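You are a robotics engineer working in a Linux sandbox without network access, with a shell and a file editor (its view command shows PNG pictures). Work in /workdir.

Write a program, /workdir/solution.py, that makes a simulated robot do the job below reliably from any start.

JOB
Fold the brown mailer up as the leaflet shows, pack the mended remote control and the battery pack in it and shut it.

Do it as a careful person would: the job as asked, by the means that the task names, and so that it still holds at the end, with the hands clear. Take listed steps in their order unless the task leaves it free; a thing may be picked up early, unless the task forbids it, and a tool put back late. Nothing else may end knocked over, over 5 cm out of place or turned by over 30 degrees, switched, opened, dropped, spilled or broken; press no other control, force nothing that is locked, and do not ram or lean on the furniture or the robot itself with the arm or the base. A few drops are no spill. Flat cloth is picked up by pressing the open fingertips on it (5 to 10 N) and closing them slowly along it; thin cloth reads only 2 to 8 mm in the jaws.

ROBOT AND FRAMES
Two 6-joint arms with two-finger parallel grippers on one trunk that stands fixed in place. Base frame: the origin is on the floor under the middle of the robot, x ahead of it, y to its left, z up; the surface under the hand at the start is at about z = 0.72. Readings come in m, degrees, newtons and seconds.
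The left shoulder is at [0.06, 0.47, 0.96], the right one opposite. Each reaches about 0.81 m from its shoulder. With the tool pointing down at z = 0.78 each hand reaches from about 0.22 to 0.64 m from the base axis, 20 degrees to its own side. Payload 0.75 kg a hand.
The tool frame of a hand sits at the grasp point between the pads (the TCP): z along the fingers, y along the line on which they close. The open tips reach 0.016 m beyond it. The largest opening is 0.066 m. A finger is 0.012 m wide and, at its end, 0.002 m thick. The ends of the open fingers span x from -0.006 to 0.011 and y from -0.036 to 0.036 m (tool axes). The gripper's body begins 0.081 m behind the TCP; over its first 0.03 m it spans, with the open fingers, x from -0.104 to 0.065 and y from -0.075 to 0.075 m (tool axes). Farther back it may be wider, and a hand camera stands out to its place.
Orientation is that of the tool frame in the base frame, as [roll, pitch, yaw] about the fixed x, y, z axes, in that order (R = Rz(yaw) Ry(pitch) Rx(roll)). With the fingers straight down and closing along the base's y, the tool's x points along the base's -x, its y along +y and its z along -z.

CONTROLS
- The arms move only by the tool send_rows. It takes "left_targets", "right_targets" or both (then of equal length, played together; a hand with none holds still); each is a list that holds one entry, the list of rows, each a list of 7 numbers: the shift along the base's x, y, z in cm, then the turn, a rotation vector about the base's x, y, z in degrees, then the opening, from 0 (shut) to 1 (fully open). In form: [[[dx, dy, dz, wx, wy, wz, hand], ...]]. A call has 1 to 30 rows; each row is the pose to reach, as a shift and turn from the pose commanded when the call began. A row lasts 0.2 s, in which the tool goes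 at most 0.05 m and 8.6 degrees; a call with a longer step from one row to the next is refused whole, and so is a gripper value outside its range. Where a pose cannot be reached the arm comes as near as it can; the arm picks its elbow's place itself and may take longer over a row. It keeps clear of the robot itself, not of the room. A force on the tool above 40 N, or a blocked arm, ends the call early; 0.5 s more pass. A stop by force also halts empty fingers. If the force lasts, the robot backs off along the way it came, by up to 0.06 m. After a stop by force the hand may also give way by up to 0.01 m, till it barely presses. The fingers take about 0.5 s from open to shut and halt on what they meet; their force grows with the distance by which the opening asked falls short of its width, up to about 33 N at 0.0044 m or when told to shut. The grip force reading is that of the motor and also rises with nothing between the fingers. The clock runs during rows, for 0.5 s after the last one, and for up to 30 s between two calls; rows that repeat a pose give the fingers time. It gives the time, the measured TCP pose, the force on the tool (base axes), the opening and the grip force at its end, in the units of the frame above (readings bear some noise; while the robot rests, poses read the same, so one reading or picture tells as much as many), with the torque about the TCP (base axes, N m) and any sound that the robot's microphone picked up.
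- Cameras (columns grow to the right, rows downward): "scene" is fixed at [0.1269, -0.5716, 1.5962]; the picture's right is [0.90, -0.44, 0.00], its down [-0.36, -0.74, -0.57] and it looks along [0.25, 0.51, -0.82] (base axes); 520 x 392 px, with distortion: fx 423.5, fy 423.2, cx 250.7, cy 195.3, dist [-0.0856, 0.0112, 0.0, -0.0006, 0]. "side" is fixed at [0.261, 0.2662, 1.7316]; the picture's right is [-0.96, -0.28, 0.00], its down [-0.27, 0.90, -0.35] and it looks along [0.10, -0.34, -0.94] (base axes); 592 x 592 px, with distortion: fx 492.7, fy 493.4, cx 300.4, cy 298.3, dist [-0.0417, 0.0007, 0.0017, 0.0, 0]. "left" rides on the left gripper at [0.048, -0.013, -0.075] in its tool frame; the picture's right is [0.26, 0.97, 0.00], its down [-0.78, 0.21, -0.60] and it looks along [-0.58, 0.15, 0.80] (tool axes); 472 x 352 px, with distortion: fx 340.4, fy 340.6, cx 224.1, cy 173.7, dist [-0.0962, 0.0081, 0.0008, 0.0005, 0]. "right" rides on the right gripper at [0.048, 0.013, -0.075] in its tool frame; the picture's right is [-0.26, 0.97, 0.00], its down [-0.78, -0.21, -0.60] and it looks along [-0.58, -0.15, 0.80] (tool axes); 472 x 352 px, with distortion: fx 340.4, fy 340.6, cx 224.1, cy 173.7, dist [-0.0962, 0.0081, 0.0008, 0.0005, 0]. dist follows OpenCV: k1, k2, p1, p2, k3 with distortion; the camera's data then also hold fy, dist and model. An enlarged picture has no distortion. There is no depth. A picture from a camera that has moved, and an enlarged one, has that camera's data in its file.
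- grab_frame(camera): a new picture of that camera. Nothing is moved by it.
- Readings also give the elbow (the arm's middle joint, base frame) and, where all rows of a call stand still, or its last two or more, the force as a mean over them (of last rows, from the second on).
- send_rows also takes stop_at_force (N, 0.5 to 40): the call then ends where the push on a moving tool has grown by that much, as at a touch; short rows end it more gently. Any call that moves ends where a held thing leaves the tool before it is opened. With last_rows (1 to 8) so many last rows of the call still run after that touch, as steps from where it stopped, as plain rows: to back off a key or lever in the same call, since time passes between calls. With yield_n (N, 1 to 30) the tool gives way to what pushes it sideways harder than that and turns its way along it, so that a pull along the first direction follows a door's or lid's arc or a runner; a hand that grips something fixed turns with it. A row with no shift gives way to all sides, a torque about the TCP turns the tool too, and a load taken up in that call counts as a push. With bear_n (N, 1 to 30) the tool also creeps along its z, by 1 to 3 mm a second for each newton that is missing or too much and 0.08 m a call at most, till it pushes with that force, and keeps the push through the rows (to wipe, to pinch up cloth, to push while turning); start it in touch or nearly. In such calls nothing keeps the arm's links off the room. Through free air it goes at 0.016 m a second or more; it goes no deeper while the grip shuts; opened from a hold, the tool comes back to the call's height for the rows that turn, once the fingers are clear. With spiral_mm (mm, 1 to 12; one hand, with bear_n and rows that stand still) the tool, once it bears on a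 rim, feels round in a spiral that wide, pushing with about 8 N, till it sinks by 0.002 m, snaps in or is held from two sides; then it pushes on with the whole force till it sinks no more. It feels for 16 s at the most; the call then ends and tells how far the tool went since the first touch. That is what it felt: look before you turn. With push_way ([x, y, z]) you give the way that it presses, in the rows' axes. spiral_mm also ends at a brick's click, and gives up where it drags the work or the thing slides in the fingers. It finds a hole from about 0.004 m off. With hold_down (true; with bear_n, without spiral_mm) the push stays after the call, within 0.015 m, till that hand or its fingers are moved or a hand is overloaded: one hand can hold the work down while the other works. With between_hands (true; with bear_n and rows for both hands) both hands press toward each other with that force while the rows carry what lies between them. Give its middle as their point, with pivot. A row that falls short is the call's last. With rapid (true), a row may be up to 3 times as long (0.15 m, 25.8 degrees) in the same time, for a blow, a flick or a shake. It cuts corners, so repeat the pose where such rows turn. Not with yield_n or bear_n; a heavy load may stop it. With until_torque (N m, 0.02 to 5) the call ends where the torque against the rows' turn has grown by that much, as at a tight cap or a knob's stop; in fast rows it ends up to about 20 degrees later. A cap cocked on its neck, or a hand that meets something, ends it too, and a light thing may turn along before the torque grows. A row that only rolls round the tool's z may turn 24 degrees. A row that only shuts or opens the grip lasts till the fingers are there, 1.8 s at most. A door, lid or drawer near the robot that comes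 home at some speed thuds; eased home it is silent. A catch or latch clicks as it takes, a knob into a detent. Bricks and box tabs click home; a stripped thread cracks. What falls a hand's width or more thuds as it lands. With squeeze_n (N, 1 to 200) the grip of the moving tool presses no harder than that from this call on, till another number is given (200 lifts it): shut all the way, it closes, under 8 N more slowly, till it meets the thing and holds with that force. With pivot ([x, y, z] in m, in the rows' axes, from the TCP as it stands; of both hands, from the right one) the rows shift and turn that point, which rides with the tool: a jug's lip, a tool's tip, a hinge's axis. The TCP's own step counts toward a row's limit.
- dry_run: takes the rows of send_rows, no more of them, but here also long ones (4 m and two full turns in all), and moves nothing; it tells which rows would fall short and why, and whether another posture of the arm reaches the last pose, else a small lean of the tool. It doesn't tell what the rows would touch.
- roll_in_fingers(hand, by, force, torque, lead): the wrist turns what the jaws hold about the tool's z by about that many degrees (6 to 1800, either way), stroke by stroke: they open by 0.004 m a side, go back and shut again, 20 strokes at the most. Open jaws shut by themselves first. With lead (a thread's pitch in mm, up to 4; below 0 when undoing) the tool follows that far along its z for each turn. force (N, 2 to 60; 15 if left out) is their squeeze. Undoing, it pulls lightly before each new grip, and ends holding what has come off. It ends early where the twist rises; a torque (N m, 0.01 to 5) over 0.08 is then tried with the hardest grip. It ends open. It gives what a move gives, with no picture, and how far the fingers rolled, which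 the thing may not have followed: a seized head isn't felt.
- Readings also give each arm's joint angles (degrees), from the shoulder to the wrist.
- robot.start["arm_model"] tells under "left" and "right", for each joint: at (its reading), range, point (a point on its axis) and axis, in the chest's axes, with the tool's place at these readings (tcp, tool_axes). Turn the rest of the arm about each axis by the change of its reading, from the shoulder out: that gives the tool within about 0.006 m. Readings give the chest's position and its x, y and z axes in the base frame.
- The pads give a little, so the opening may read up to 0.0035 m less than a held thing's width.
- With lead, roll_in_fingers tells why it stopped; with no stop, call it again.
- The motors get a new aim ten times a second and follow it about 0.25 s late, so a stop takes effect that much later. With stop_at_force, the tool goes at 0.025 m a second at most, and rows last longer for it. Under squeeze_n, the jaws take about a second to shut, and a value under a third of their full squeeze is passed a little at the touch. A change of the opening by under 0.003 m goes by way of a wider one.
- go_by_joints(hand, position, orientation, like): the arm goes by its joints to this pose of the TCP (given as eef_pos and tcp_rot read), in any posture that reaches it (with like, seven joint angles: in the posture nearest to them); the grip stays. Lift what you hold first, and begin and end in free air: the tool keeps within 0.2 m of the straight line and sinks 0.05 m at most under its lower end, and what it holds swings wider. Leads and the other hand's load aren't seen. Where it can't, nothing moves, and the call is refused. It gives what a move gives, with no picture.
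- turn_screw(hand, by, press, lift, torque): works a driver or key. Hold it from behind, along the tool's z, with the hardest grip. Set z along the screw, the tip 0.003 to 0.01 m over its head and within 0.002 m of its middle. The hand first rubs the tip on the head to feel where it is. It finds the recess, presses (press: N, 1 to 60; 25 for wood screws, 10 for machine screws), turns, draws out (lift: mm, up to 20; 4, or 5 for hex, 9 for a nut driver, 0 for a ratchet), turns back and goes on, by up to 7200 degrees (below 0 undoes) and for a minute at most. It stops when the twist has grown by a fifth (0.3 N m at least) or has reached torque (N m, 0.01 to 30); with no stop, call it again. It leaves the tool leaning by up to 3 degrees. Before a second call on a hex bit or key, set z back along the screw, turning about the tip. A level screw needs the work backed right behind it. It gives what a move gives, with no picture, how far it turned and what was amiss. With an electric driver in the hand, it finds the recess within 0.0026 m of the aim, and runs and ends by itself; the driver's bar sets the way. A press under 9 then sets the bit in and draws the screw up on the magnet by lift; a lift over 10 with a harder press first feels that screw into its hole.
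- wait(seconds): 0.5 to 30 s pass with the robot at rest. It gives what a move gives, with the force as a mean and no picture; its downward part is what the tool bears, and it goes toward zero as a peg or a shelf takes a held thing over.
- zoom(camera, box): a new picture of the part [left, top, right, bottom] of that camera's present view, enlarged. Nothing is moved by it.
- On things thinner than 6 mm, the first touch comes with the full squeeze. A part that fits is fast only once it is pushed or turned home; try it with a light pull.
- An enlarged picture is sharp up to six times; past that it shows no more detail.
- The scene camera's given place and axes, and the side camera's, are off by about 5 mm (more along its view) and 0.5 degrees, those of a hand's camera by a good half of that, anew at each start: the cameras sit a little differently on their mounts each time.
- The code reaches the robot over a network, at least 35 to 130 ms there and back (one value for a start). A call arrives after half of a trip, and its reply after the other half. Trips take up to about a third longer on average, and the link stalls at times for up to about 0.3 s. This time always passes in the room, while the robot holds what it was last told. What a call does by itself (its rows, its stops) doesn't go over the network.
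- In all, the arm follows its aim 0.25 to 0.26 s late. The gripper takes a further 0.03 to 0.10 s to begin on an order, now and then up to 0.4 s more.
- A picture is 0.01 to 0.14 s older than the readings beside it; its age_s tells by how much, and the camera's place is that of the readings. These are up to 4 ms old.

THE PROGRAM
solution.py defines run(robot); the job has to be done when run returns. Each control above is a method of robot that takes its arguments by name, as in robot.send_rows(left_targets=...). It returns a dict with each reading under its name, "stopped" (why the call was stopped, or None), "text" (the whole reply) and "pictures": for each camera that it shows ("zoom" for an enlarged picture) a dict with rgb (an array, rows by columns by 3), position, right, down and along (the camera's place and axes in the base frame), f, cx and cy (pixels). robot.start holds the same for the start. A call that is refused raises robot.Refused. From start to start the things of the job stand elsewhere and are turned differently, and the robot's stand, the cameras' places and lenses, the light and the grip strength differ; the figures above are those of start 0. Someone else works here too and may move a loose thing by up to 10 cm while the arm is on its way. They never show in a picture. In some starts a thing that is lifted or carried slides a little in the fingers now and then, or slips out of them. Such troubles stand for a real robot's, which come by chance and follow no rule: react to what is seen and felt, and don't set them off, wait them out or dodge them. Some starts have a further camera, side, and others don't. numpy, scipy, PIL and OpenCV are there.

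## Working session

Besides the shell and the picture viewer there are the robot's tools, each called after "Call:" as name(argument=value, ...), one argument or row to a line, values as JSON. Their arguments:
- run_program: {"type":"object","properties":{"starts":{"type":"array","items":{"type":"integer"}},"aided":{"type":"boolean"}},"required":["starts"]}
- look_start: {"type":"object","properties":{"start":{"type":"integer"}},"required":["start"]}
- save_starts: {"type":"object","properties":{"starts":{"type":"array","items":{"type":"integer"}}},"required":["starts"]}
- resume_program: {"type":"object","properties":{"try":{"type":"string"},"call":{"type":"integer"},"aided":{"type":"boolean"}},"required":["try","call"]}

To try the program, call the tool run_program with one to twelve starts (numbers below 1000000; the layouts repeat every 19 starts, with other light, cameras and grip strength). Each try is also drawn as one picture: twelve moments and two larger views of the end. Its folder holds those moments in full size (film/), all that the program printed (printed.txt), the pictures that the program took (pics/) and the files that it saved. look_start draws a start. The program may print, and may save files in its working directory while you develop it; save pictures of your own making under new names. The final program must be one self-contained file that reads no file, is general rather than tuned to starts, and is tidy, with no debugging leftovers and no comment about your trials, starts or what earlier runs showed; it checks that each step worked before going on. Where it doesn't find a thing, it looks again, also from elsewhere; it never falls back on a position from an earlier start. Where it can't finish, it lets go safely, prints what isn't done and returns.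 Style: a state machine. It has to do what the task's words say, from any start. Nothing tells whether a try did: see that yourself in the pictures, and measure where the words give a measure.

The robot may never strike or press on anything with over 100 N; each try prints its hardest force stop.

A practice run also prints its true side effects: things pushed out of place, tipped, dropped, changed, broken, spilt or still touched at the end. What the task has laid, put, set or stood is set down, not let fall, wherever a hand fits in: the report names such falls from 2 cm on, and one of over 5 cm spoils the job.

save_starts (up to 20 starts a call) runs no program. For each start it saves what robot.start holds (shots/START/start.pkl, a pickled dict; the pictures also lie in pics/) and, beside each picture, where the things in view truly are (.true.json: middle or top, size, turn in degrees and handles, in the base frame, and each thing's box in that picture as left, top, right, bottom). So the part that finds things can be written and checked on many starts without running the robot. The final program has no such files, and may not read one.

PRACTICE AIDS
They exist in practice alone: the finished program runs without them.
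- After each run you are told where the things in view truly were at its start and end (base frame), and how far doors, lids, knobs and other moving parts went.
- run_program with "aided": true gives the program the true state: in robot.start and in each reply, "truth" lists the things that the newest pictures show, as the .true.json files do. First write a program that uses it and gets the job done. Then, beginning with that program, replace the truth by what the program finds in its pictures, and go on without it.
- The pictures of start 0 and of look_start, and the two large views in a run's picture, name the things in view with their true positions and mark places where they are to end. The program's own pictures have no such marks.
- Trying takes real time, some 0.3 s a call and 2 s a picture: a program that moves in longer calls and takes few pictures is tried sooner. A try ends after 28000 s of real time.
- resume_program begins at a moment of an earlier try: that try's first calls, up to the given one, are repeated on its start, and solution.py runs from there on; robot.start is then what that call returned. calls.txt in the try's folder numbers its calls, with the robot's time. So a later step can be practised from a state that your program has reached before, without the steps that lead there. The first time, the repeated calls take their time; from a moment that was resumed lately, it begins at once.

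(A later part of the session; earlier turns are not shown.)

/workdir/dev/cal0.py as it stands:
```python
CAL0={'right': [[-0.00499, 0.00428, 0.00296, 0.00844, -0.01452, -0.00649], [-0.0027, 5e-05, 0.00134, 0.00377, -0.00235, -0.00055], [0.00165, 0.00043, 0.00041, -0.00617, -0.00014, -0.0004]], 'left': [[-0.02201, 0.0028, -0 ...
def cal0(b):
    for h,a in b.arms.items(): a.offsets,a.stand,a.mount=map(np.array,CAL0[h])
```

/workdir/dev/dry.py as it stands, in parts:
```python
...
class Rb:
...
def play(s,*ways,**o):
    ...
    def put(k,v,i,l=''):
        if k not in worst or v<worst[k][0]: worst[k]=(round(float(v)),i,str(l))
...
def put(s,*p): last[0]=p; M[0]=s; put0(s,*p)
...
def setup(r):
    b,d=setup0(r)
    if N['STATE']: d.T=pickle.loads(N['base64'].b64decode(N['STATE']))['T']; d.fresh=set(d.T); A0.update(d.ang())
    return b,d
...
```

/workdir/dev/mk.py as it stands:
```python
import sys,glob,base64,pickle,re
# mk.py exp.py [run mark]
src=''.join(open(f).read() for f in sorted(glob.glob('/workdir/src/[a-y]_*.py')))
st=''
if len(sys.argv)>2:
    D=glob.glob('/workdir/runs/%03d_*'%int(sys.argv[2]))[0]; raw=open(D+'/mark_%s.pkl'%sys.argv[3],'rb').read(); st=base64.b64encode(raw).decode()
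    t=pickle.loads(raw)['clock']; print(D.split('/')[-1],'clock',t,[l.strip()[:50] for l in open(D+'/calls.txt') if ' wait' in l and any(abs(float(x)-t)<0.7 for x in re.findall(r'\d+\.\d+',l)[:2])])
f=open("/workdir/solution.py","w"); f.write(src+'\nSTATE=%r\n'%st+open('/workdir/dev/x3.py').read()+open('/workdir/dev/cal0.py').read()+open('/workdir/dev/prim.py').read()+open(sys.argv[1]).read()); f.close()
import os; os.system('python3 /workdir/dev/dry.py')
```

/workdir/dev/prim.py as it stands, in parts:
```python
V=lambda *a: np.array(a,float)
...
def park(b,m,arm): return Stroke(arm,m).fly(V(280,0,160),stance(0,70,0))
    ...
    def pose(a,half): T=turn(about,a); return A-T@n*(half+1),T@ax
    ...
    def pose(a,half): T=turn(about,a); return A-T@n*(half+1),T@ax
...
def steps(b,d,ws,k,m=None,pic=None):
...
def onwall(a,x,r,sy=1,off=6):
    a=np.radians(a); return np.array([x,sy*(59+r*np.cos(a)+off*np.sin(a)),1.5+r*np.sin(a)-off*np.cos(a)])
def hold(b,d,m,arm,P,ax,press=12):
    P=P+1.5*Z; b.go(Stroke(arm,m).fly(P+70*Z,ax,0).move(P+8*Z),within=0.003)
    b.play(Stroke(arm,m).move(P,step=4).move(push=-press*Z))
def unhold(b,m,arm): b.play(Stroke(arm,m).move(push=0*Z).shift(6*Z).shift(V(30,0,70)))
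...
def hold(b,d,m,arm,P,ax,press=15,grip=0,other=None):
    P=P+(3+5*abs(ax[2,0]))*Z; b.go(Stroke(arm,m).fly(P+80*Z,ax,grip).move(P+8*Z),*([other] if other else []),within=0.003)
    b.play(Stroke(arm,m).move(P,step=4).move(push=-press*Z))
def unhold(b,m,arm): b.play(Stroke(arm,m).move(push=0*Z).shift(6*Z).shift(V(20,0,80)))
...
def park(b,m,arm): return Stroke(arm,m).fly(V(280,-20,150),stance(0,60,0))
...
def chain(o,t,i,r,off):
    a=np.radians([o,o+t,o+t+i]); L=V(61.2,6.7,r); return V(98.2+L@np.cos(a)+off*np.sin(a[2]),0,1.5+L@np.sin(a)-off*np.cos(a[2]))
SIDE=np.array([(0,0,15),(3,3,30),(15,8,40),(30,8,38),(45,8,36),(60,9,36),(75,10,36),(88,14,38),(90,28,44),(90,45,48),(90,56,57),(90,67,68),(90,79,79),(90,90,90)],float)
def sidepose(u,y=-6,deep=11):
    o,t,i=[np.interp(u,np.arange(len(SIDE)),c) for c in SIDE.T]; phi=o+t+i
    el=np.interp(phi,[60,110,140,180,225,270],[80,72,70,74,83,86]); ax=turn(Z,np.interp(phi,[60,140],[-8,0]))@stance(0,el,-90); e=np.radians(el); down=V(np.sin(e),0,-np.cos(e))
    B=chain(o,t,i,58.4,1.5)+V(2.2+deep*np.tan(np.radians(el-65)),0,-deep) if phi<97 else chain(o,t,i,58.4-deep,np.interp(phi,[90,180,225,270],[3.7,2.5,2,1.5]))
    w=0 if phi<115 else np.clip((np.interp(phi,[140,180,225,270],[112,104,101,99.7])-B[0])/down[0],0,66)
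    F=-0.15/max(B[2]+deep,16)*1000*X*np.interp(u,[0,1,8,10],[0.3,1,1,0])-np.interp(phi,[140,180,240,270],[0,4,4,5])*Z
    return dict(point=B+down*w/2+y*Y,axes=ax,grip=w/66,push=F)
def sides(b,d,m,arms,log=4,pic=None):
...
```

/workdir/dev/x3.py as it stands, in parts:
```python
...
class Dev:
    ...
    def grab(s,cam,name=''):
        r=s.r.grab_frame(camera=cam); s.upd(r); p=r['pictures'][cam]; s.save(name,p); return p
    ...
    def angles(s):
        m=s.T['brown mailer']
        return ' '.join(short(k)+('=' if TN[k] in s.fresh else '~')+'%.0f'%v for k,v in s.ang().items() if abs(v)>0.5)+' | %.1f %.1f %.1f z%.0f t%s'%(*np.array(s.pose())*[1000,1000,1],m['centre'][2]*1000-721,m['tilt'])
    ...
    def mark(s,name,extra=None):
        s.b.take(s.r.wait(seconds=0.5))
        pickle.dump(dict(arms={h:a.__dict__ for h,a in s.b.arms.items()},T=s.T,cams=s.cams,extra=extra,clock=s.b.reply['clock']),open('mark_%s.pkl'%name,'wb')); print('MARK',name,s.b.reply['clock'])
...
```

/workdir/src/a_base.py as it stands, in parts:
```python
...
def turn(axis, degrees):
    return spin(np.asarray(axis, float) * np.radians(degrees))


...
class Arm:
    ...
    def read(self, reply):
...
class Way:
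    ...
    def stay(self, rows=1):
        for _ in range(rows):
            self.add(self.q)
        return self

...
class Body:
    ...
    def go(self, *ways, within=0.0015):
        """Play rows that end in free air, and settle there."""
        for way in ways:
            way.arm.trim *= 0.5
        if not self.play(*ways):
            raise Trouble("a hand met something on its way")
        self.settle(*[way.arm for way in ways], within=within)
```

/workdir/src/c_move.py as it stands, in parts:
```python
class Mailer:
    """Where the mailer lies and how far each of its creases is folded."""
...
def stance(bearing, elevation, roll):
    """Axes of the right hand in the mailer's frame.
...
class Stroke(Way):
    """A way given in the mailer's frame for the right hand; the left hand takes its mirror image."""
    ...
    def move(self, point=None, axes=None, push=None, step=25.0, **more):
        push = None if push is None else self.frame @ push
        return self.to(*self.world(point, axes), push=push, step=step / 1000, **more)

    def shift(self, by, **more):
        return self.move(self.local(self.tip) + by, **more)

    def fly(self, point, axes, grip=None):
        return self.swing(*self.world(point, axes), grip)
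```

View /workdir/view/m.png

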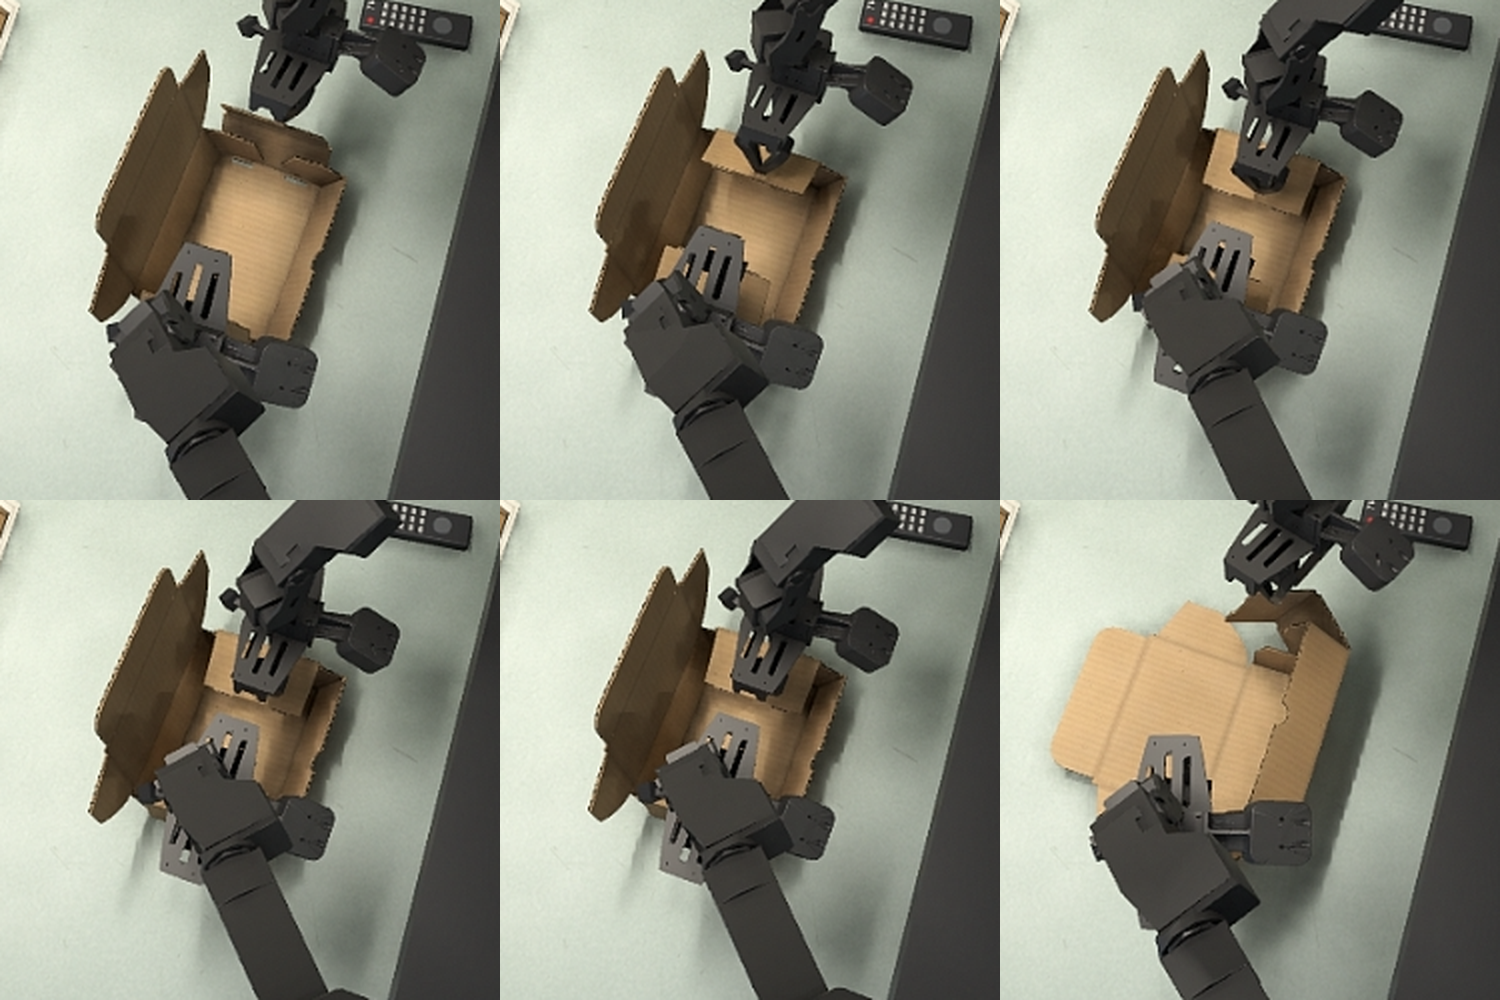

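```bash
cd /workdir
cat >> dev/prim.py <<'E'
def upright(b,d,m,arm,f0,b0):
    m.moving='front'; ax=stance(0,58,0); p=onwall(f0,25,49,-1,1.5)
    def ef(t,w=30): return dict(point=onwall(t,25,49,-1,1.5)+V(0,w/2-max(0,12/np.tan(np.radians(t))),0),grip=w/66)
    p=ef(f0-8,44)['point']; b.go(Stroke(arm,m).shift(V(20,0,70)).fly(p+V(30,0,70),ax,44/66).move(p),within=0.002)
    w=Stroke(arm,m)
    for t in np.linspace(f0,95,6): w.move(**ef(t),push=2*Y)
    b.play(w.stay(8)); d.st(arm,m,'front in')
    b.play(Stroke(arm,m).move(**ef(75,36),push=0*Z).shift(V(25,0,60))); m.angles['front']=84; d.st(arm,m,'front off')
    m.moving='back'; ax=stance(26,30,-80); p=onwall(b0-6,78,42,1,8)
    b.go(Stroke(arm,m).move(V(170,-10,110)).fly(V(200,110,75),ax,0).move(p+V(50,22,15)).move(p),within=0.002)
    w=Stroke(arm,m)
    for t in np.linspace(b0,96,4): w.move(onwall(t,78,42,1,6),push=-2*Y)
    b.play(w.stay(8)); d.st(arm,m,'back in'); d.grab('scene')
    b.play(Stroke(arm,m).move(p,push=0*Z).move(p+V(50,22,15)).move(V(200,110,75))); m.angles['back']=84; m.moving=''; d.st(arm,m,'back off')
E
cat > dev/e29.py <<'E'
def run(robot):
    b,d=setup(robot); cal0(b); L,R=b.left,b.right; m=Mailer(*d.pose()); m.angles.update(lid=12)
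    hold(b,d,m,R,V(154,0,0),stance(0,46,0),press=18,grip=1); m.put(*d.pose())
    upright(b,d,m,L,60,74); unhold(b,m,R); b.play(park(b,m,L),park(b,m,R)); d.grab('scene'); d.grab('side'); print(d.angles()); d.mark('g')
E
python3 dev/mk.py dev/e29.py 42 f
```

```text
line [715, 707, 318] of 33 {'lroom': (5, 32, '[ -25.   65.   59.  -67.   77. -153.]'), 'l:lid': (7, 32, 'fing'), 'l:Lw': (3, 32, 'fing')}
line [715, 710] of 12 {'lroom': (7, 0, '[ -25.   63.   62.  -68.   76. -152.]'), 'l:lid': (3, 2, 'fing'), 'l:Lw': (3, 11, 'fing')}
line [715, 711] of 8 {'lroom': (5, 0, '[ -25.   65.   59.  -67.   77. -153.]'), 'l:lid': (7, 0, 'fing'), 'l:Lw': (3, 0, 'fing')}
dry ok, about 30 s
042_start0 clock 250.4 ['116 250.4 s wait']
```

Call:
resume_program(
  try="042_start0",
  call=116,
  aided=true,
)

```text
start 0: the program ran to its end; ended at 283 s after 15 calls; force stops 0; side effects: none; picture: runs/044_start0/film.png
truly, at the start (base frame, m): brown mailer middle [0.339, 0.045, 0.721], turned -97.0 degrees; mended remote control middle [0.27, -0.321, 0.728], turned -86.0 degrees; brown mailer inside top [0.343, 0.044, 0.723], turned -97.0 degrees; battery pack middle [0.475, -0.362, 0.728], turned -88.0 degrees; brown mailer back wall middle [0.428, 0.034, 0.721], turned to -0.0 degrees (shut 90.0, open 0.0); brown mailer front wall middle [0.25, 0.055, 0.721], turned to 0.0 degrees (shut 90.0, open 0.0); brown mailer left outer wall middle [0.354, 0.173, 0.721], turned to -0.0 degrees (shut 90.0, open 0.0); brown mailer right outer wall middle [0.324, -0.083, 0.721], turned to -0.0 degrees (shut 90.0, open 0.0); brown mailer left back ear middle [0.441, 0.155, 0.721], turned to 0.0 degrees (shut 90.0, open 0.0); brown mailer right back ear middle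 [0.412, -0.086, 0.721], turned to 0.0 degrees (shut 90.0, open 0.0); brown mailer left front ear middle [0.265, 0.175, 0.721], turned to -0.0 degrees (shut 90.0, open 0.0); brown mailer left wall top middle [0.358, 0.206, 0.721], turned to 0.0 degrees (shut 90.0, open 0.0); brown mailer right front ear middle [0.237, -0.065, 0.721], turned to -0.0 degrees (shut 90.0, open 0.0); brown mailer lid middle [0.515, 0.024, 0.721], turned to -0.0 degrees (shut 90.0, open 0.0); brown mailer right wall top middle [0.32, -0.117, 0.721], turned to 0.0 degrees (shut 90.0, open 0.0); brown mailer right inner wall middle [0.316, -0.15, 0.721], turned to 0.0 degrees (shut 90.0, open 0.0)
truly, at the end (base frame, m): brown mailer middle [0.383, -0.007, 0.722], turned -92.0 degrees; mended remote control middle [0.27, -0.321, 0.728], turned -86.0 degrees; brown mailer inside top [0.387, -0.007, 0.723], turned -92.0 degrees; battery pack middle [0.475, -0.362, 0.728], turned -88.0 degrees; brown mailer left inner wall middle [0.391, 0.188, 0.73], turned to 15.8 degrees (shut 90.0, open 0.0); brown mailer right inner wall middle [0.375, -0.202, 0.729], turned to 13.9 degrees (shut 90.0, open 0.0); brown mailer left lid wing middle [0.454, 0.1, 0.84], turned to 1.4 degrees (shut 90.0, open 0.0); brown mailer left wall top middle [0.39, 0.156, 0.722], turned to -0.0 degrees (shut 90.0, open 0.0); brown mailer right lid wing middle [0.445, -0.119, 0.84], turned to -1.1 degrees (shut 90.0, open 0.0); brown mailer right wall top middle [0.376, -0.17, 0.722], turned to 0.9 degrees (shut 90.0, open 0.0); brown mailer left outer wall middle [0.389, 0.122, 0.722], turned to 0.1 degrees (shut 90.0, open 0.0); brown mailer right outer wall middle [0.378, -0.136, 0.722], turned to -0.0 degrees (shut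 90.0, open 0.0); brown mailer left front ear middle [0.349, 0.092, 0.755], turned to 84.8 degrees (shut 90.0, open 0.0); brown mailer right front ear middle [0.341, -0.1, 0.755], turned to 90.1 degrees (shut 90.0, open 0.0); brown mailer left back ear middle [0.425, 0.088, 0.754], turned to 87.3 degrees (shut 90.0, open 0.0); brown mailer right back ear middle [0.417, -0.104, 0.754], turned to 88.3 degrees (shut 90.0, open 0.0)
truly, parts that move: brown mailer back wall turns from 90 (shut) to 0 (open) degrees: -0 at the start, -0 to 92.3 on the way, 92.3 at the end; brown mailer front wall turns from 90 (shut) to 0 (open) degrees: 0 at the start, 0 to 92.3 on the way, 80.1 at the end; brown mailer left outer wall turns from 90 (shut) to 0 (open) degrees: -0 at the start, -0 to 0.1 on the way, 0.1 at the end; brown mailer right outer wall turns from 90 (shut) to 0 (open) degrees: -0 at the start, -0.2 to -0 on the way, -0 at the end; brown mailer left back ear turns from 90 (shut) to 0 (open) degrees: 0 at the start, 0 to 87.3 on the way, 87.3 at the end; brown mailer right back ear turns from 90 (shut) to 0 (open) degrees: 0 at the start, 0 to 88.3 on the way, 88.3 at the end; brown mailer left front ear turns from 90 (shut) to 0 (open) degrees: -0 at the start, -0 to 84.8 on the way, 84.8 at the end; brown mailer left wall top turns from 90 (shut) to 0 (open) degrees: 0 at the start, 0 to 0 on the way, -0 at the end
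front in l tip [ 27.4 -42.1  48.1] miss [ 2.4 -0.9 -2.4] F [ 6.  -6.8  2.6] op 30.8 | front=92 back=74 lid=10 Rfe=90 Rbe=88 Rw=-1 Rt=1 Ri=14 Lfe=85 Lbe=87 Li~16 | 386.0 -8.1 -93.5 z1 t0
front off l tip [ 50.7 -57.3 108.8] miss [0.7 1.  0.4] F [-2.8  2.9 -1.4] op 35.9 | front=80 back~74 lid=10 Rfe=90 Rbe=88 Rw=-1 Rt=1 Ri=14 Lfe=85 Lbe=87 Li~16 | 386.1 -8.0 -93.5 z1 t0
back in l tip [78.  59.9 45. ] miss [ 0.  -0.7  1.1] F [-1.8  8.2 -2.2] op 0.0 | front~80 back=92 lid=10 Rfe=90 Rbe=88 Rw~-1 Rt=1 Ri=14 Lfe=85 Lbe=87 Lw=1 Li~16 | 383.1 -6.9 -92.4 z1 t0
back off l tip [201.6 112.1  76.6] miss [1.6 2.1 1.6] F [-1.4  7.1 -2.4] op 0.0 | front=80 back~92 lid~10 Rfe=90 Rbe=88 Rw=-1 Rt=1 Ri=14 Lfe~85 Lbe=87 Lw=1 Li=16 | 383.1 -6.9 -92.4 z1 t0
front~80 back~92 lid~10 Rfe=90 Rbe=88 Rw=-1 Rt=1 Ri=14 Lfe=85 Lbe=87 Lw=1 Li=16 | 383.2 -7.0 -92.4 z1 t0
MARK g 283.3
```

```bash
cd /workdir; python3 - <<'E'
s=open('dev/prim.py').read()
s=s.replace("(88,14,38),(90,28,44),(90,45,48),(90,56,57),(90,67,68),(90,79,79),(90,90,90)]","(88,13,38),(90,13,58),(90,13,80),(90,14,101),(90,24,112),(90,47,112),(90,72,108)]")
s=s.replace("def sidepose(u,y=-6,deep=11):","def sidepose(u,y=-8,deep=11):")
open('dev/prim.py','w').write(s)
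E
cat > dev/e28.py <<'E'
def run(robot):
    b,d=setup(robot); cal0(b); L,R=b.left,b.right; m=Mailer(*d.pose()); m.angles['back']=83
    def pic(): d.st(L,m,'     ') if L.grip>0 else 0
    sides(b,d,m,(R,L),log=3,pic=pic); d.grab('side')
    if not R.lost:
        b.play(*[Stroke(a,m).move(grip=0).stay(4) for a in (R,L)]); d.st(R,m,'pinch'); d.st(L,m,'pinch')
        b.play(*[Stroke(a,m).shift(-3*Z,push=-18*Z).stay(4) for a in (R,L)]); d.st(R,m,'down'); d.st(L,m,'down')
    b.play(*[Stroke(a,m).move(grip=0.75,push=0*Z).shift(2*Z).stay().shift(V(0,0,80)) for a in (R,L)]); print(d.angles()); b.play(park(b,m,L),park(b,m,R)); d.grab('side'); d.grab('scene'); print(d.angles()); d.mark('h')
E
python3 dev/mk.py dev/e28.py 44 g
```

```text
line [715, 697, 547] of 3 {'l:Lfe': (6, 2, 'fing')}
line [715, 697, 547] of 3 {'r:Rfe': (7, 2, 'fing'), 'l:Lfe': (5, 2, 'fing')}
line [717] of 5 {'r:Rfe': (3, 4, 'fing'), 'r:Rbe': (5, 0, 'fing'), 'l:Lfe': (3, 4, 'fing'), 'l:Lbe': (6, 4, 'fing')}
line [718] of 5 {'r:Rfe': (3, 4, 'fing'), 'r:Rbe': (5, 0, 'fing'), 'l:Lfe': (3, 4, 'fing'), 'l:Lbe': (6, 4, 'fing')}
dry ok, about 21 s
044_start0 clock 283.3 ['131 283.3 s wait']
```

Call:
resume_program(
  try="044_start0",
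  call=131,
  aided=true,
)

```text
start 0: the program ran to its end; ended at 311 s after 21 calls; force stops 1, the hardest at 43 N; side effects: post box right inner is still touched; post box left inner is still touched; post box front is still touched; picture: runs/045_start0/film.png
truly, at the start (base frame, m): brown mailer middle [0.339, 0.045, 0.721], turned -97.0 degrees; mended remote control middle [0.27, -0.321, 0.728], turned -86.0 degrees; brown mailer inside top [0.343, 0.044, 0.723], turned -97.0 degrees; battery pack middle [0.475, -0.362, 0.728], turned -88.0 degrees; brown mailer back wall middle [0.428, 0.034, 0.721], turned to -0.0 degrees (shut 90.0, open 0.0); brown mailer front wall middle [0.25, 0.055, 0.721], turned to 0.0 degrees (shut 90.0, open 0.0); brown mailer left outer wall middle [0.354, 0.173, 0.721], turned to -0.0 degrees (shut 90.0, open 0.0); brown mailer right outer wall middle [0.324, -0.083, 0.721], turned to -0.0 degrees (shut 90.0, open 0.0); brown mailer left back ear middle [0.441, 0.155, 0.721], turned to 0.0 degrees (shut 90.0, open 0.0); brown mailer right back ear middle [0.412, -0.086, 0.721], turned to 0.0 degrees (shut 90.0, open 0.0); brown mailer left front ear middle [0.265, 0.175, 0.721], turned to -0.0 degrees (shut 90.0, open 0.0); brown mailer left wall top middle [0.358, 0.206, 0.721], turned to 0.0 degrees (shut 90.0, open 0.0); brown mailer right front ear middle [0.237, -0.065, 0.721], turned to -0.0 degrees (shut 90.0, open 0.0); brown mailer lid middle [0.515, 0.024, 0.721], turned to -0.0 degrees (shut 90.0, open 0.0); brown mailer right wall top middle [0.32, -0.117, 0.721], turned to 0.0 degrees (shut 90.0, open 0.0); brown mailer right inner wall middle [0.316, -0.15, 0.721], turned to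 0.0 degrees (shut 90.0, open 0.0)
truly, at the end (base frame, m): brown mailer middle [0.343, -0.009, 0.846], turned -91.0 degrees; mended remote control middle [0.27, -0.321, 0.728], turned -86.0 degrees; brown mailer inside top [0.347, -0.009, 0.844], turned -91.0 degrees; battery pack middle [0.475, -0.362, 0.728], turned -88.0 degrees; brown mailer right front ear middle [0.33, -0.104, 0.894], turned to 89.5 degrees (shut 90.0, open 0.0); brown mailer left front ear middle [0.335, 0.086, 0.894], turned to 89.6 degrees (shut 90.0, open 0.0); brown mailer left outer wall middle [0.364, 0.089, 0.87], turned to 89.9 degrees (shut 90.0, open 0.0); brown mailer right outer wall middle [0.359, -0.108, 0.87], turned to 89.8 degrees (shut 90.0, open 0.0); brown mailer left inner wall middle [0.367, 0.076, 0.875], turned to 117.9 degrees (shut 90.0, open 0.0); brown mailer right inner wall middle [0.363, -0.095, 0.875], turned to 116.2 degrees (shut 90.0, open 0.0); brown mailer left wall top middle [0.383, 0.085, 0.896], turned to 48.6 degrees (shut 90.0, open 0.0); brown mailer right wall top middle [0.378, -0.106, 0.897], turned to 47.9 degrees (shut 90.0, open 0.0); brown mailer left back ear middle [0.395, 0.085, 0.849], turned to 89.6 degrees (shut 90.0, open 0.0); brown mailer front wall middle [0.31, -0.008, 0.908], turned to 81.5 degrees (shut 90.0, open 0.0); brown mailer back wall middle [0.412, -0.011, 0.832], turned to 81.5 degrees (shut 90.0, open 0.0); brown mailer left lid wing middle [0.47, 0.097, 0.901], turned to 1.4 degrees (shut 90.0, open 0.0)
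truly, parts that move: brown mailer back wall turns from 90 (shut) to 0 (open) degrees: -0 at the start, -0 to 92.3 on the way, 81.5 at the end; brown mailer front wall turns from 90 (shut) to 0 (open) degrees: 0 at the start, 0 to 92.3 on the way, 81.5 at the end; brown mailer left outer wall turns from 90 (shut) to 0 (open) degrees: -0 at the start, -0 to 90.4 on the way, 89.9 at the end; brown mailer right outer wall turns from 90 (shut) to 0 (open) degrees: -0 at the start, -0.2 to 90.4 on the way, 89.8 at the end; brown mailer left back ear turns from 90 (shut) to 0 (open) degrees: 0 at the start, 0 to 90 on the way, 89.6 at the end; brown mailer right back ear turns from 90 (shut) to 0 (open) degrees: 0 at the start, 0 to 90.1 on the way, 89.5 at the end; brown mailer left front ear turns from 90 (shut) to 0 (open) degrees: -0 at the start, -0 to 90 on the way, 89.6 at the end; brown mailer left wall top turns from 90 (shut) to 0 (open) degrees: 0 at the start, 0 to 58.4 on the way, 48.6 at the end
   l tip [80.  -9.8 40.7] miss [ 2.5 -1.8 -5.7] F [ 3.2 -2.7  2.8] op 50.6 | front=80 back~92 lid~10 Rfe=90 Rbe=89 Rw=-1 Ro=86 Rt=12 Ri=108 Lfe=90 Lbe=90 Lw~1 Lo=90 Lt=12 Li=109 | 383.1 -5.6 -92.9 z0 t0
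  18 r tip [80.6 -8.5 45.1] miss [ 3.1 -0.5 -1.2] F [ 2.8 -1.6  2.2] op 50.8 | front=80 back~92 lid~10 Rfe=90 Rbe=89 Rw=-1 Ro=86 Rt=12 Ri=108 Lfe=90 Lbe=90 Lw~1 Lo=90 Lt=12 Li=109 | 383.1 -5.6 -92.9 z0 t0
      l tip [ 82.7 -11.5  23.6] miss [-1.3 -3.5 -3.7] F [ 1.7 -2.8  2.6] op 33.5 | front=80 back~92 lid~10 Rfe=90 Rbe=90 Rw=-1 Ro=90 Rt=14 Ri=130 Lfe=90 Lbe=90 Lw~1 Lo=90 Lt=15 Li=131 | 382.0 -7.0 -92.9 z0 t0
  21 r tip [ 82.9 -10.2  27.8] miss [-1.  -2.2  0.4] F [ 1.7 -0.9  4.1] op 33.5 | front=80 back~92 lid~10 Rfe=90 Rbe=90 Rw=-1 Ro=90 Rt=14 Ri=130 Lfe=90 Lbe=90 Lw~1 Lo=90 Lt=15 Li=131 | 382.0 -7.0 -92.9 z0 t0
      l tip [ 90.8 -10.3  20.3] miss [-4.2 -2.3  3.2] F [-2.1 -0.5 13. ] op 15.7 | front=80 back~92 lid~10 Rfe=90 Rbe=90 Rw=-1 Ro=90 Rt=42 Ri=125 Lfe=90 Lbe=90 Lw~1 Lo=90 Lt=44 Li=125 | 382.8 -7.8 -92.8 z0 t0
  24 r tip [91.8 -9.2 23.3] miss [-3.2 -1.2  6.2] F [-1.7 -0.3 12.1] op 16.0 | front=80 back~92 lid~10 Rfe=90 Rbe=90 Rw=-1 Ro=90 Rt=42 Ri=125 Lfe=90 Lbe=90 Lw~1 Lo=90 Lt=44 Li=125 | 382.8 -7.8 -92.8 z0 t0
pinch r tip [95.1 -9.4 21.3] miss [ 0.1 -1.4  4.3] F [ 0.6 -1.  12.9] op 8.6 | front=81 back~92 lid~10 Rfe=90 Rbe=90 Rw=-1 Ro=90 Rt=57 Ri=122 Lfe=90 Lbe=90 Lw~1 Lo=90 Lt=57 Li=122 | 382.8 -7.9 -92.9 z0 t0
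pinch l tip [ 94.2 -10.2  18.4] miss [-0.8 -2.2  1.4] F [ 0.3 -1.6 12.1] op 8.2 | front=81 back~92 lid~10 Rfe=90 Rbe=90 Rw=-1 Ro=90 Rt=57 Ri=122 Lfe=90 Lbe=90 Lw~1 Lo=90 Lt=57 Li=122 | 382.8 -7.9 -92.9 z0 t0
down r tip [95.2 -9.1 21. ] miss [ 0.2 -1.1  7. ] F [ 0.4 -0.9 25.1] op 8.6 | front=82 back~92 lid~10 Rfe=90 Rbe=90 Rw=-1 Ro=90 Rt=59 Ri=121 Lfe=90 Lbe=90 Lw~1 Lo=90 Lt=58 Li=121 | 382.8 -7.9 -92.9 z0 t0
down l tip [94.1 -9.8 18.1] miss [-0.9 -1.8  4. ] F [-1.4 -0.2 26.3] op 8.3 | front=82 back~92 lid~10 Rfe=90 Rbe=90 Rw=-1 Ro=90 Rt=59 Ri=121 Lfe=90 Lbe=90 Lw~1 Lo=90 Lt=58 Li=121 | 382.8 -7.9 -92.9 z0 t0
front=82 back=82 lid~10 Rfe=89 Rbe=89 Rw~-1 Ro=89 Rt=44 Ri=111 Lfe=90 Lbe=90 Lw~1 Lo=90 Lt=46 Li=115 | 395.2 -9.7 -91.5 z84 t25
stopped: stopped in row 5 (right hand): the force on the tool passed its limit at 43 N (the readings are from after the stop); the commanded pose is now the measured one
front=82 back=82 lid~10 Rfe=90 Rbe=90 Rw~-1 Ro=90 Rt=48 Ri=116 Lfe=90 Lbe=90 Lw~1 Lo=90 Lt=49 Li=118 | 362.7 -9.8 -91.3 z125 t37
MARK h 310.9
```

```bash
cd /workdir
cat >> dev/prim.py <<'E'
SIDE=np.array([(0,0,15,47),(3,3,30,47),(15,8,36,47),(30,10,34,47),(45,10,33,47),(58,10,31,45),(66,10,30,36),(73,10,30,26),(82,12,32,22),(90,14,40,22),(90,35,44,22),(90,60,46,22),(90,85,48,22),(90,95,60,22),(90,92,75,22),(90,90,90,22)],float)
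def sidepose(u,y=-8):
    o,t,i,r=[np.interp(u,np.arange(len(SIDE)),c) for c in SIDE.T]; phi=o+t+i; deep=58.4-r; a=np.radians(phi)
    el=np.interp(phi,[60,100,115,140,180,225,270],[80,79,76,70,72,80,88]); ax=turn(Z,np.interp(phi,[60,140],[-8,0]))@stance(0,el,-90); e=np.radians(el); down=V(np.sin(e),0,-np.cos(e))
    B=chain(o,t,i,58.4,1.5)+V(2.2+deep*np.tan(np.radians(el-65)),0,-deep) if phi<103 else chain(o,t,i,r,np.interp(phi,[103,180,225,270],[3.7,2.5,2,1.5]))
    w=0 if phi<170 else np.clip((np.interp(phi,[170,200,225,250],[108,106,103,99.7])-B[0])/down[0],0,66)
    N=0.16/(r+5)*1000; n=V(-np.sin(a),0,np.cos(a)); s=V(np.cos(a),0,np.sin(a))
    F=-0.15/max(B[2]+deep*(phi<103),16)*1000*X*np.interp(u,[0,1],[0.3,1]); F=F+(N*(n+0.7*s)-F)*np.clip(u-8.5,0,1)
    F[0]=min(F[0],0)
    return dict(point=B+down*w/2+y*Y,axes=ax,grip=w/66,push=F)
def sides(b,d,m,arms,log=4,pic=None):
    m.put(*d.pose()); m.moving='inner,top,outer'; f=sidepose(0)
    b.go(*[Stroke(a,m).fly(f['point']+V(10,0,60),f['axes'],0).move(f['point']+V(6,0,0)) for a in arms])
    for us,k in ((np.arange(0,5.01,0.5),30),(np.arange(5.5,15.01,0.5),log)):
        ws=[Stroke(a,m) for a in arms]
        for u in us:
            for w in ws: w.move(**sidepose(u),degrees=15)
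            n=max(len(w.rows) for w in ws)
            for w in ws: w.stay(n-len(w.rows))
        if not steps(b,d,ws,k,m,pic): break
E
cat > dev/e28.py <<'E'
def run(robot):
    b,d=setup(robot); cal0(b); L,R=b.left,b.right; m=Mailer(*d.pose()); m.angles['back']=83
    d.angles0=d.angles; d.angles=lambda:' '.join(w for w in d.angles0().split() if w[:2] in('Ro','Rt','Ri','Lo','Lt','Li') or w[0] in 'z3' or '.' in w)
    sides(b,d,m,(R,L),log=2); d.grab('side')
    if not R.lost:
        b.play(*[Stroke(a,m).move(grip=0).stay(4) for a in (R,L)]); d.st(R,m,'pinch'); d.st(L,m,'pinch')
    b.play(*[Stroke(a,m).move(grip=0.5,push=0*Z).shift(-8*X).stay() for a in (R,L)]); print(d.angles0()); d.mark('h')
E
python3 dev/mk.py dev/e28.py 44 g
```

```text
line [735, 731, 547] of 2 {'l:Lfe': (6, 1, 'fing')}
line [735, 731, 547] of 2 {'l:Lfe': (5, 0, 'fing')}
line [735, 731, 547] of 2 {'l:Lfe': (5, 1, 'fing')}
line [737] of 5 {'r:Rfe': (3, 0, 'fing'), 'l:Lfe': (3, 0, 'fing')}
dry ok, about 18 s
044_start0 clock 283.3 ['131 283.3 s wait']
```

Call:
resume_program(
  try="044_start0",
  call=131,
  aided=true,
)

```text
start 0: the program ran to its end; ended at 305 s after 16 calls; force stops 0; side effects: post box right inner is still touched; post box left inner is still touched; picture: runs/046_start0/film.png
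truly, at the start (base frame, m): brown mailer middle [0.339, 0.045, 0.721], turned -97.0 degrees; mended remote control middle [0.27, -0.321, 0.728], turned -86.0 degrees; brown mailer inside top [0.343, 0.044, 0.723], turned -97.0 degrees; battery pack middle [0.475, -0.362, 0.728], turned -88.0 degrees; brown mailer back wall middle [0.428, 0.034, 0.721], turned to -0.0 degrees (shut 90.0, open 0.0); brown mailer front wall middle [0.25, 0.055, 0.721], turned to 0.0 degrees (shut 90.0, open 0.0); brown mailer left outer wall middle [0.354, 0.173, 0.721], turned to -0.0 degrees (shut 90.0, open 0.0); brown mailer right outer wall middle [0.324, -0.083, 0.721], turned to -0.0 degrees (shut 90.0, open 0.0); brown mailer left back ear middle [0.441, 0.155, 0.721], turned to 0.0 degrees (shut 90.0, open 0.0); brown mailer right back ear middle [0.412, -0.086, 0.721], turned to 0.0 degrees (shut 90.0, open 0.0); brown mailer left front ear middle [0.265, 0.175, 0.721], turned to -0.0 degrees (shut 90.0, open 0.0); brown mailer left wall top middle [0.358, 0.206, 0.721], turned to 0.0 degrees (shut 90.0, open 0.0); brown mailer right front ear middle [0.237, -0.065, 0.721], turned to -0.0 degrees (shut 90.0, open 0.0); brown mailer lid middle [0.515, 0.024, 0.721], turned to -0.0 degrees (shut 90.0, open 0.0); brown mailer right wall top middle [0.32, -0.117, 0.721], turned to 0.0 degrees (shut 90.0, open 0.0); brown mailer right inner wall middle [0.316, -0.15, 0.721], turned to 0.0 degrees (shut 90.0, open 0.0)
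truly, at the end (base frame, m): brown mailer middle [0.38, -0.006, 0.721], turned -92.0 degrees; mended remote control middle [0.27, -0.321, 0.728], turned -86.0 degrees; brown mailer inside top [0.384, -0.006, 0.723], turned -92.0 degrees; battery pack middle [0.475, -0.362, 0.728], turned -88.0 degrees; brown mailer right inner wall middle [0.377, -0.085, 0.781], turned to 38.9 degrees (shut 90.0, open 0.0); brown mailer left inner wall middle [0.383, 0.072, 0.779], turned to 56.8 degrees (shut 90.0, open 0.0); brown mailer left wall top middle [0.385, 0.104, 0.783], turned to 59.4 degrees (shut 90.0, open 0.0); brown mailer right wall top middle [0.376, -0.118, 0.782], turned to 71.9 degrees (shut 90.0, open 0.0); brown mailer right front ear middle [0.341, -0.095, 0.753], turned to 98.6 degrees (shut 90.0, open 0.0); brown mailer left front ear middle [0.349, 0.091, 0.753], turned to 87.5 degrees (shut 90.0, open 0.0); brown mailer left outer wall middle [0.385, 0.099, 0.751], turned to 76.8 degrees (shut 90.0, open 0.0); brown mailer right outer wall middle [0.376, -0.112, 0.751], turned to 74.4 degrees (shut 90.0, open 0.0); brown mailer left back ear middle [0.419, 0.086, 0.753], turned to 92.0 degrees (shut 90.0, open 0.0); brown mailer right lid wing middle [0.437, -0.118, 0.841], turned to -1.1 degrees (shut 90.0, open 0.0); brown mailer left lid wing middle [0.445, 0.101, 0.841], turned to 1.4 degrees (shut 90.0, open 0.0); brown mailer front wall middle [0.319, -0.003, 0.752], turned to 84.8 degrees (shut 90.0, open 0.0)
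truly, parts that move: brown mailer back wall turns from 90 (shut) to 0 (open) degrees: -0 at the start, -0 to -0 on the way, -0 at the end; brown mailer front wall turns from 90 (shut) to 0 (open) degrees: 0 at the start, 0 to 84.8 on the way, 84.8 at the end; brown mailer left outer wall turns from 90 (shut) to 0 (open) degrees: -0 at the start, -0 to 93 on the way, 76.8 at the end; brown mailer right outer wall turns from 90 (shut) to 0 (open) degrees: -0 at the start, -0 to 93 on the way, 74.4 at the end; brown mailer left back ear turns from 90 (shut) to 0 (open) degrees: 0 at the start, 0 to 116.9 on the way, 92 at the end; brown mailer right back ear turns from 90 (shut) to 0 (open) degrees: 0 at the start, 0 to 108.5 on the way, 88.4 at the end; brown mailer left front ear turns from 90 (shut) to 0 (open) degrees: -0 at the start, -0 to 106.3 on the way, 87.5 at the end; brown mailer left wall top turns from 90 (shut) to 0 (open) degrees: 0 at the start, 0 to 61.8 on the way, 59.4 at the end
  0 r tip [132.   -7.9 104.8] miss [1.  0.1 0.7] F [ 3.3 -2.6  1.9] op 0.0 | Ro=52 Rt=12 Ri=34 Lo=54 Lt=12 Li=37 382.7 -5.0 -92.3 z0
  0 r tip [118.3  -7.8 100.7] miss [0.  0.2 1.2] F [ 4.2 -1.1  2. ] op 0.0 | Ro=64 Rt=10 Ri=31 Lo=66 Lt=10 Li=34 382.9 -5.0 -92.3 z0
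  2 r tip [109.   -6.9  93.1] miss [-1.1  1.1  1.1] F [ 3.3 -2.6  2. ] op 0.0 | Ro=74 Rt=8 Ri=26 Lo=76 Lt=7 Li=28 382.8 -4.8 -92.2 z0
  4 r tip [93.6 -8.1 89.7] miss [-2.5 -0.1  1.2] F [ 4.2 -2.6  1.1] op 0.0 | Ro=86 Rt=6 Ri=23 Lo=88 Lt=6 Li=25 383.0 -4.9 -92.3 z0
  6 r tip [78.3 -7.4 86.9] miss [-2.2  0.6  2.3] F [ 5.5 -1.5  3.3] op 0.0 | Ro=93 Rt=12 Ri=30 Lo=93 Lt=13 Li=34 383.0 -6.0 -92.4 z0
  8 r tip [68.  -9.2 76.5] miss [-5.3 -1.2  1.5] F [ 5.1 -0.9  4.1] op 0.0 | Ro=93 Rt=33 Ri=38 Lo=93 Lt=32 Li=40 380.5 -6.0 -92.1 z0
  10 r tip [ 74.3 -10.3  71.8] miss [-14.1  -2.3  14.4] F [ 1.  -3.7 19.5] op 35.9 | Ro=68 Rt=66 Ri=42 Lo=71 Lt=62 Li=47 379.9 -6.1 -92.4 z0
  12 r tip [72.6 -9.9 69. ] miss [-16.1  -1.9  21.9] F [ 2.6 -5.9 24.7] op 28.6 | Ro=73 Rt=66 Ri=41 Lo=74 Lt=62 Li=47 379.9 -5.9 -92.5 z0
  14 r tip [ 70.5 -10.   66.4] miss [-19.9  -2.   24.6] F [-0.5 -6.  23.6] op 18.8 | Ro=79 Rt=67 Ri=41 Lo=80 Lt=61 Li=47 380.0 -5.9 -92.3 z0
  16 r tip [ 70.7 -10.1  64.9] miss [-21.6  -2.1  24.1] F [-0.9 -4.7 22.7] op 13.1 | Ro=81 Rt=67 Ri=40 Lo=83 Lt=61 Li=48 380.0 -6.0 -92.2 z0
  18 r tip [73.6 -9.9 64.4] miss [-21.2  -1.9  23.9] F [-0.2 -4.1 21. ] op 9.6 | Ro=80 Rt=68 Ri=40 Lo=84 Lt=61 Li=49 380.0 -6.1 -92.2 z0
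pinch r tip [74.  -9.7 62.2] miss [-20.8  -1.7  21.7] F [-3.9 -1.2 18.9] op 0.0 | Ro=84 Rt=69 Ri=39 Lo=88 Lt=60 Li=50 380.0 -5.9 -92.3 z0
pinch l tip [ 72.9 -11.8  59.8] miss [-22.   -3.8  19.3] F [-3.7 -3.5 19.2] op 0.0 | Ro=84 Rt=69 Ri=39 Lo=88 Lt=60 Li=50 380.0 -5.9 -92.3 z0
front~80 back~92 lid~10 Rfe=98 Rbe=88 Rw=-1 Ro=74 Rt=72 Ri=39 Lfe=87 Lbe=92 Lw=1 Lo=77 Lt=59 Li=56 | 380.2 -6.1 -92.5 z0 t0
MARK h 305.4
```

```bash
cd /workdir; cat >> dev/prim.py <<'E'
#            o  t  i  r   el  Ax   Fx   Fz
SIDE=np.array([(0,0,15,47,80,0,-3,0),(3,3,30,47,80,0,-4.5,0),(15,8,36,47,80,0,-2.5,0),(30,10,34,47,80,0,-1.8,0),(45,10,33,47,79,0,-1.5,0),(58,10,31,45,79,0,-1.3,0),(66,10,30,36,78,0,-1.3,0),(73,10,30,26,76,0,-1.3,0),(82,10,28,24,74,0,-1.5,0),
 (91,13,33,24,72,120,-3.5,-2),(92,33,40,24,70,120,-3,-4),(91,52,43,24,72,112,-1,-5),(90,66,50,24,76,102,0,-5),(90,76,60,24,81,99.7,0,-5),(90,82,78,24,85,99.7,0,-5),(90,85,95,24,88,99.7,0,-6)],float)
def sidepose(u,y=-8):
    o,t,i,r,el,Ax,Fx,Fz=[np.interp(u,np.arange(len(SIDE)),c) for c in SIDE.T]; phi=o+t+i; deep=58.4-r
    ax=turn(Z,np.interp(phi,[60,140],[-8,0]))@stance(0,el,-90); e=np.radians(el); down=V(np.sin(e),0,-np.cos(e))
    B=chain(o,t,i,58.4,1.5)+V(2.2+deep*np.tan(np.radians(el-65)),0,-deep) if phi<103 else chain(o,t,i,r,np.interp(phi,[103,180,225,270],[3.7,2.5,2,1.5]))
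    w=np.clip((max(Ax,0 if u<=8 else 105)-B[0])/down[0],0,66)
    return dict(point=B+down*w/2+y*Y,axes=ax,grip=w/66,push=V(Fx,0,Fz))
E
python3 dev/mk.py dev/e28.py 44 g
```

```text
line [746] of 5 {'r:Rfe': (4, 0, 'fing'), 'l:Lfe': (3, 4, 'fing')}
dry ok, about 18 s
044_start0 clock 283.3 ['131 283.3 s wait']
```

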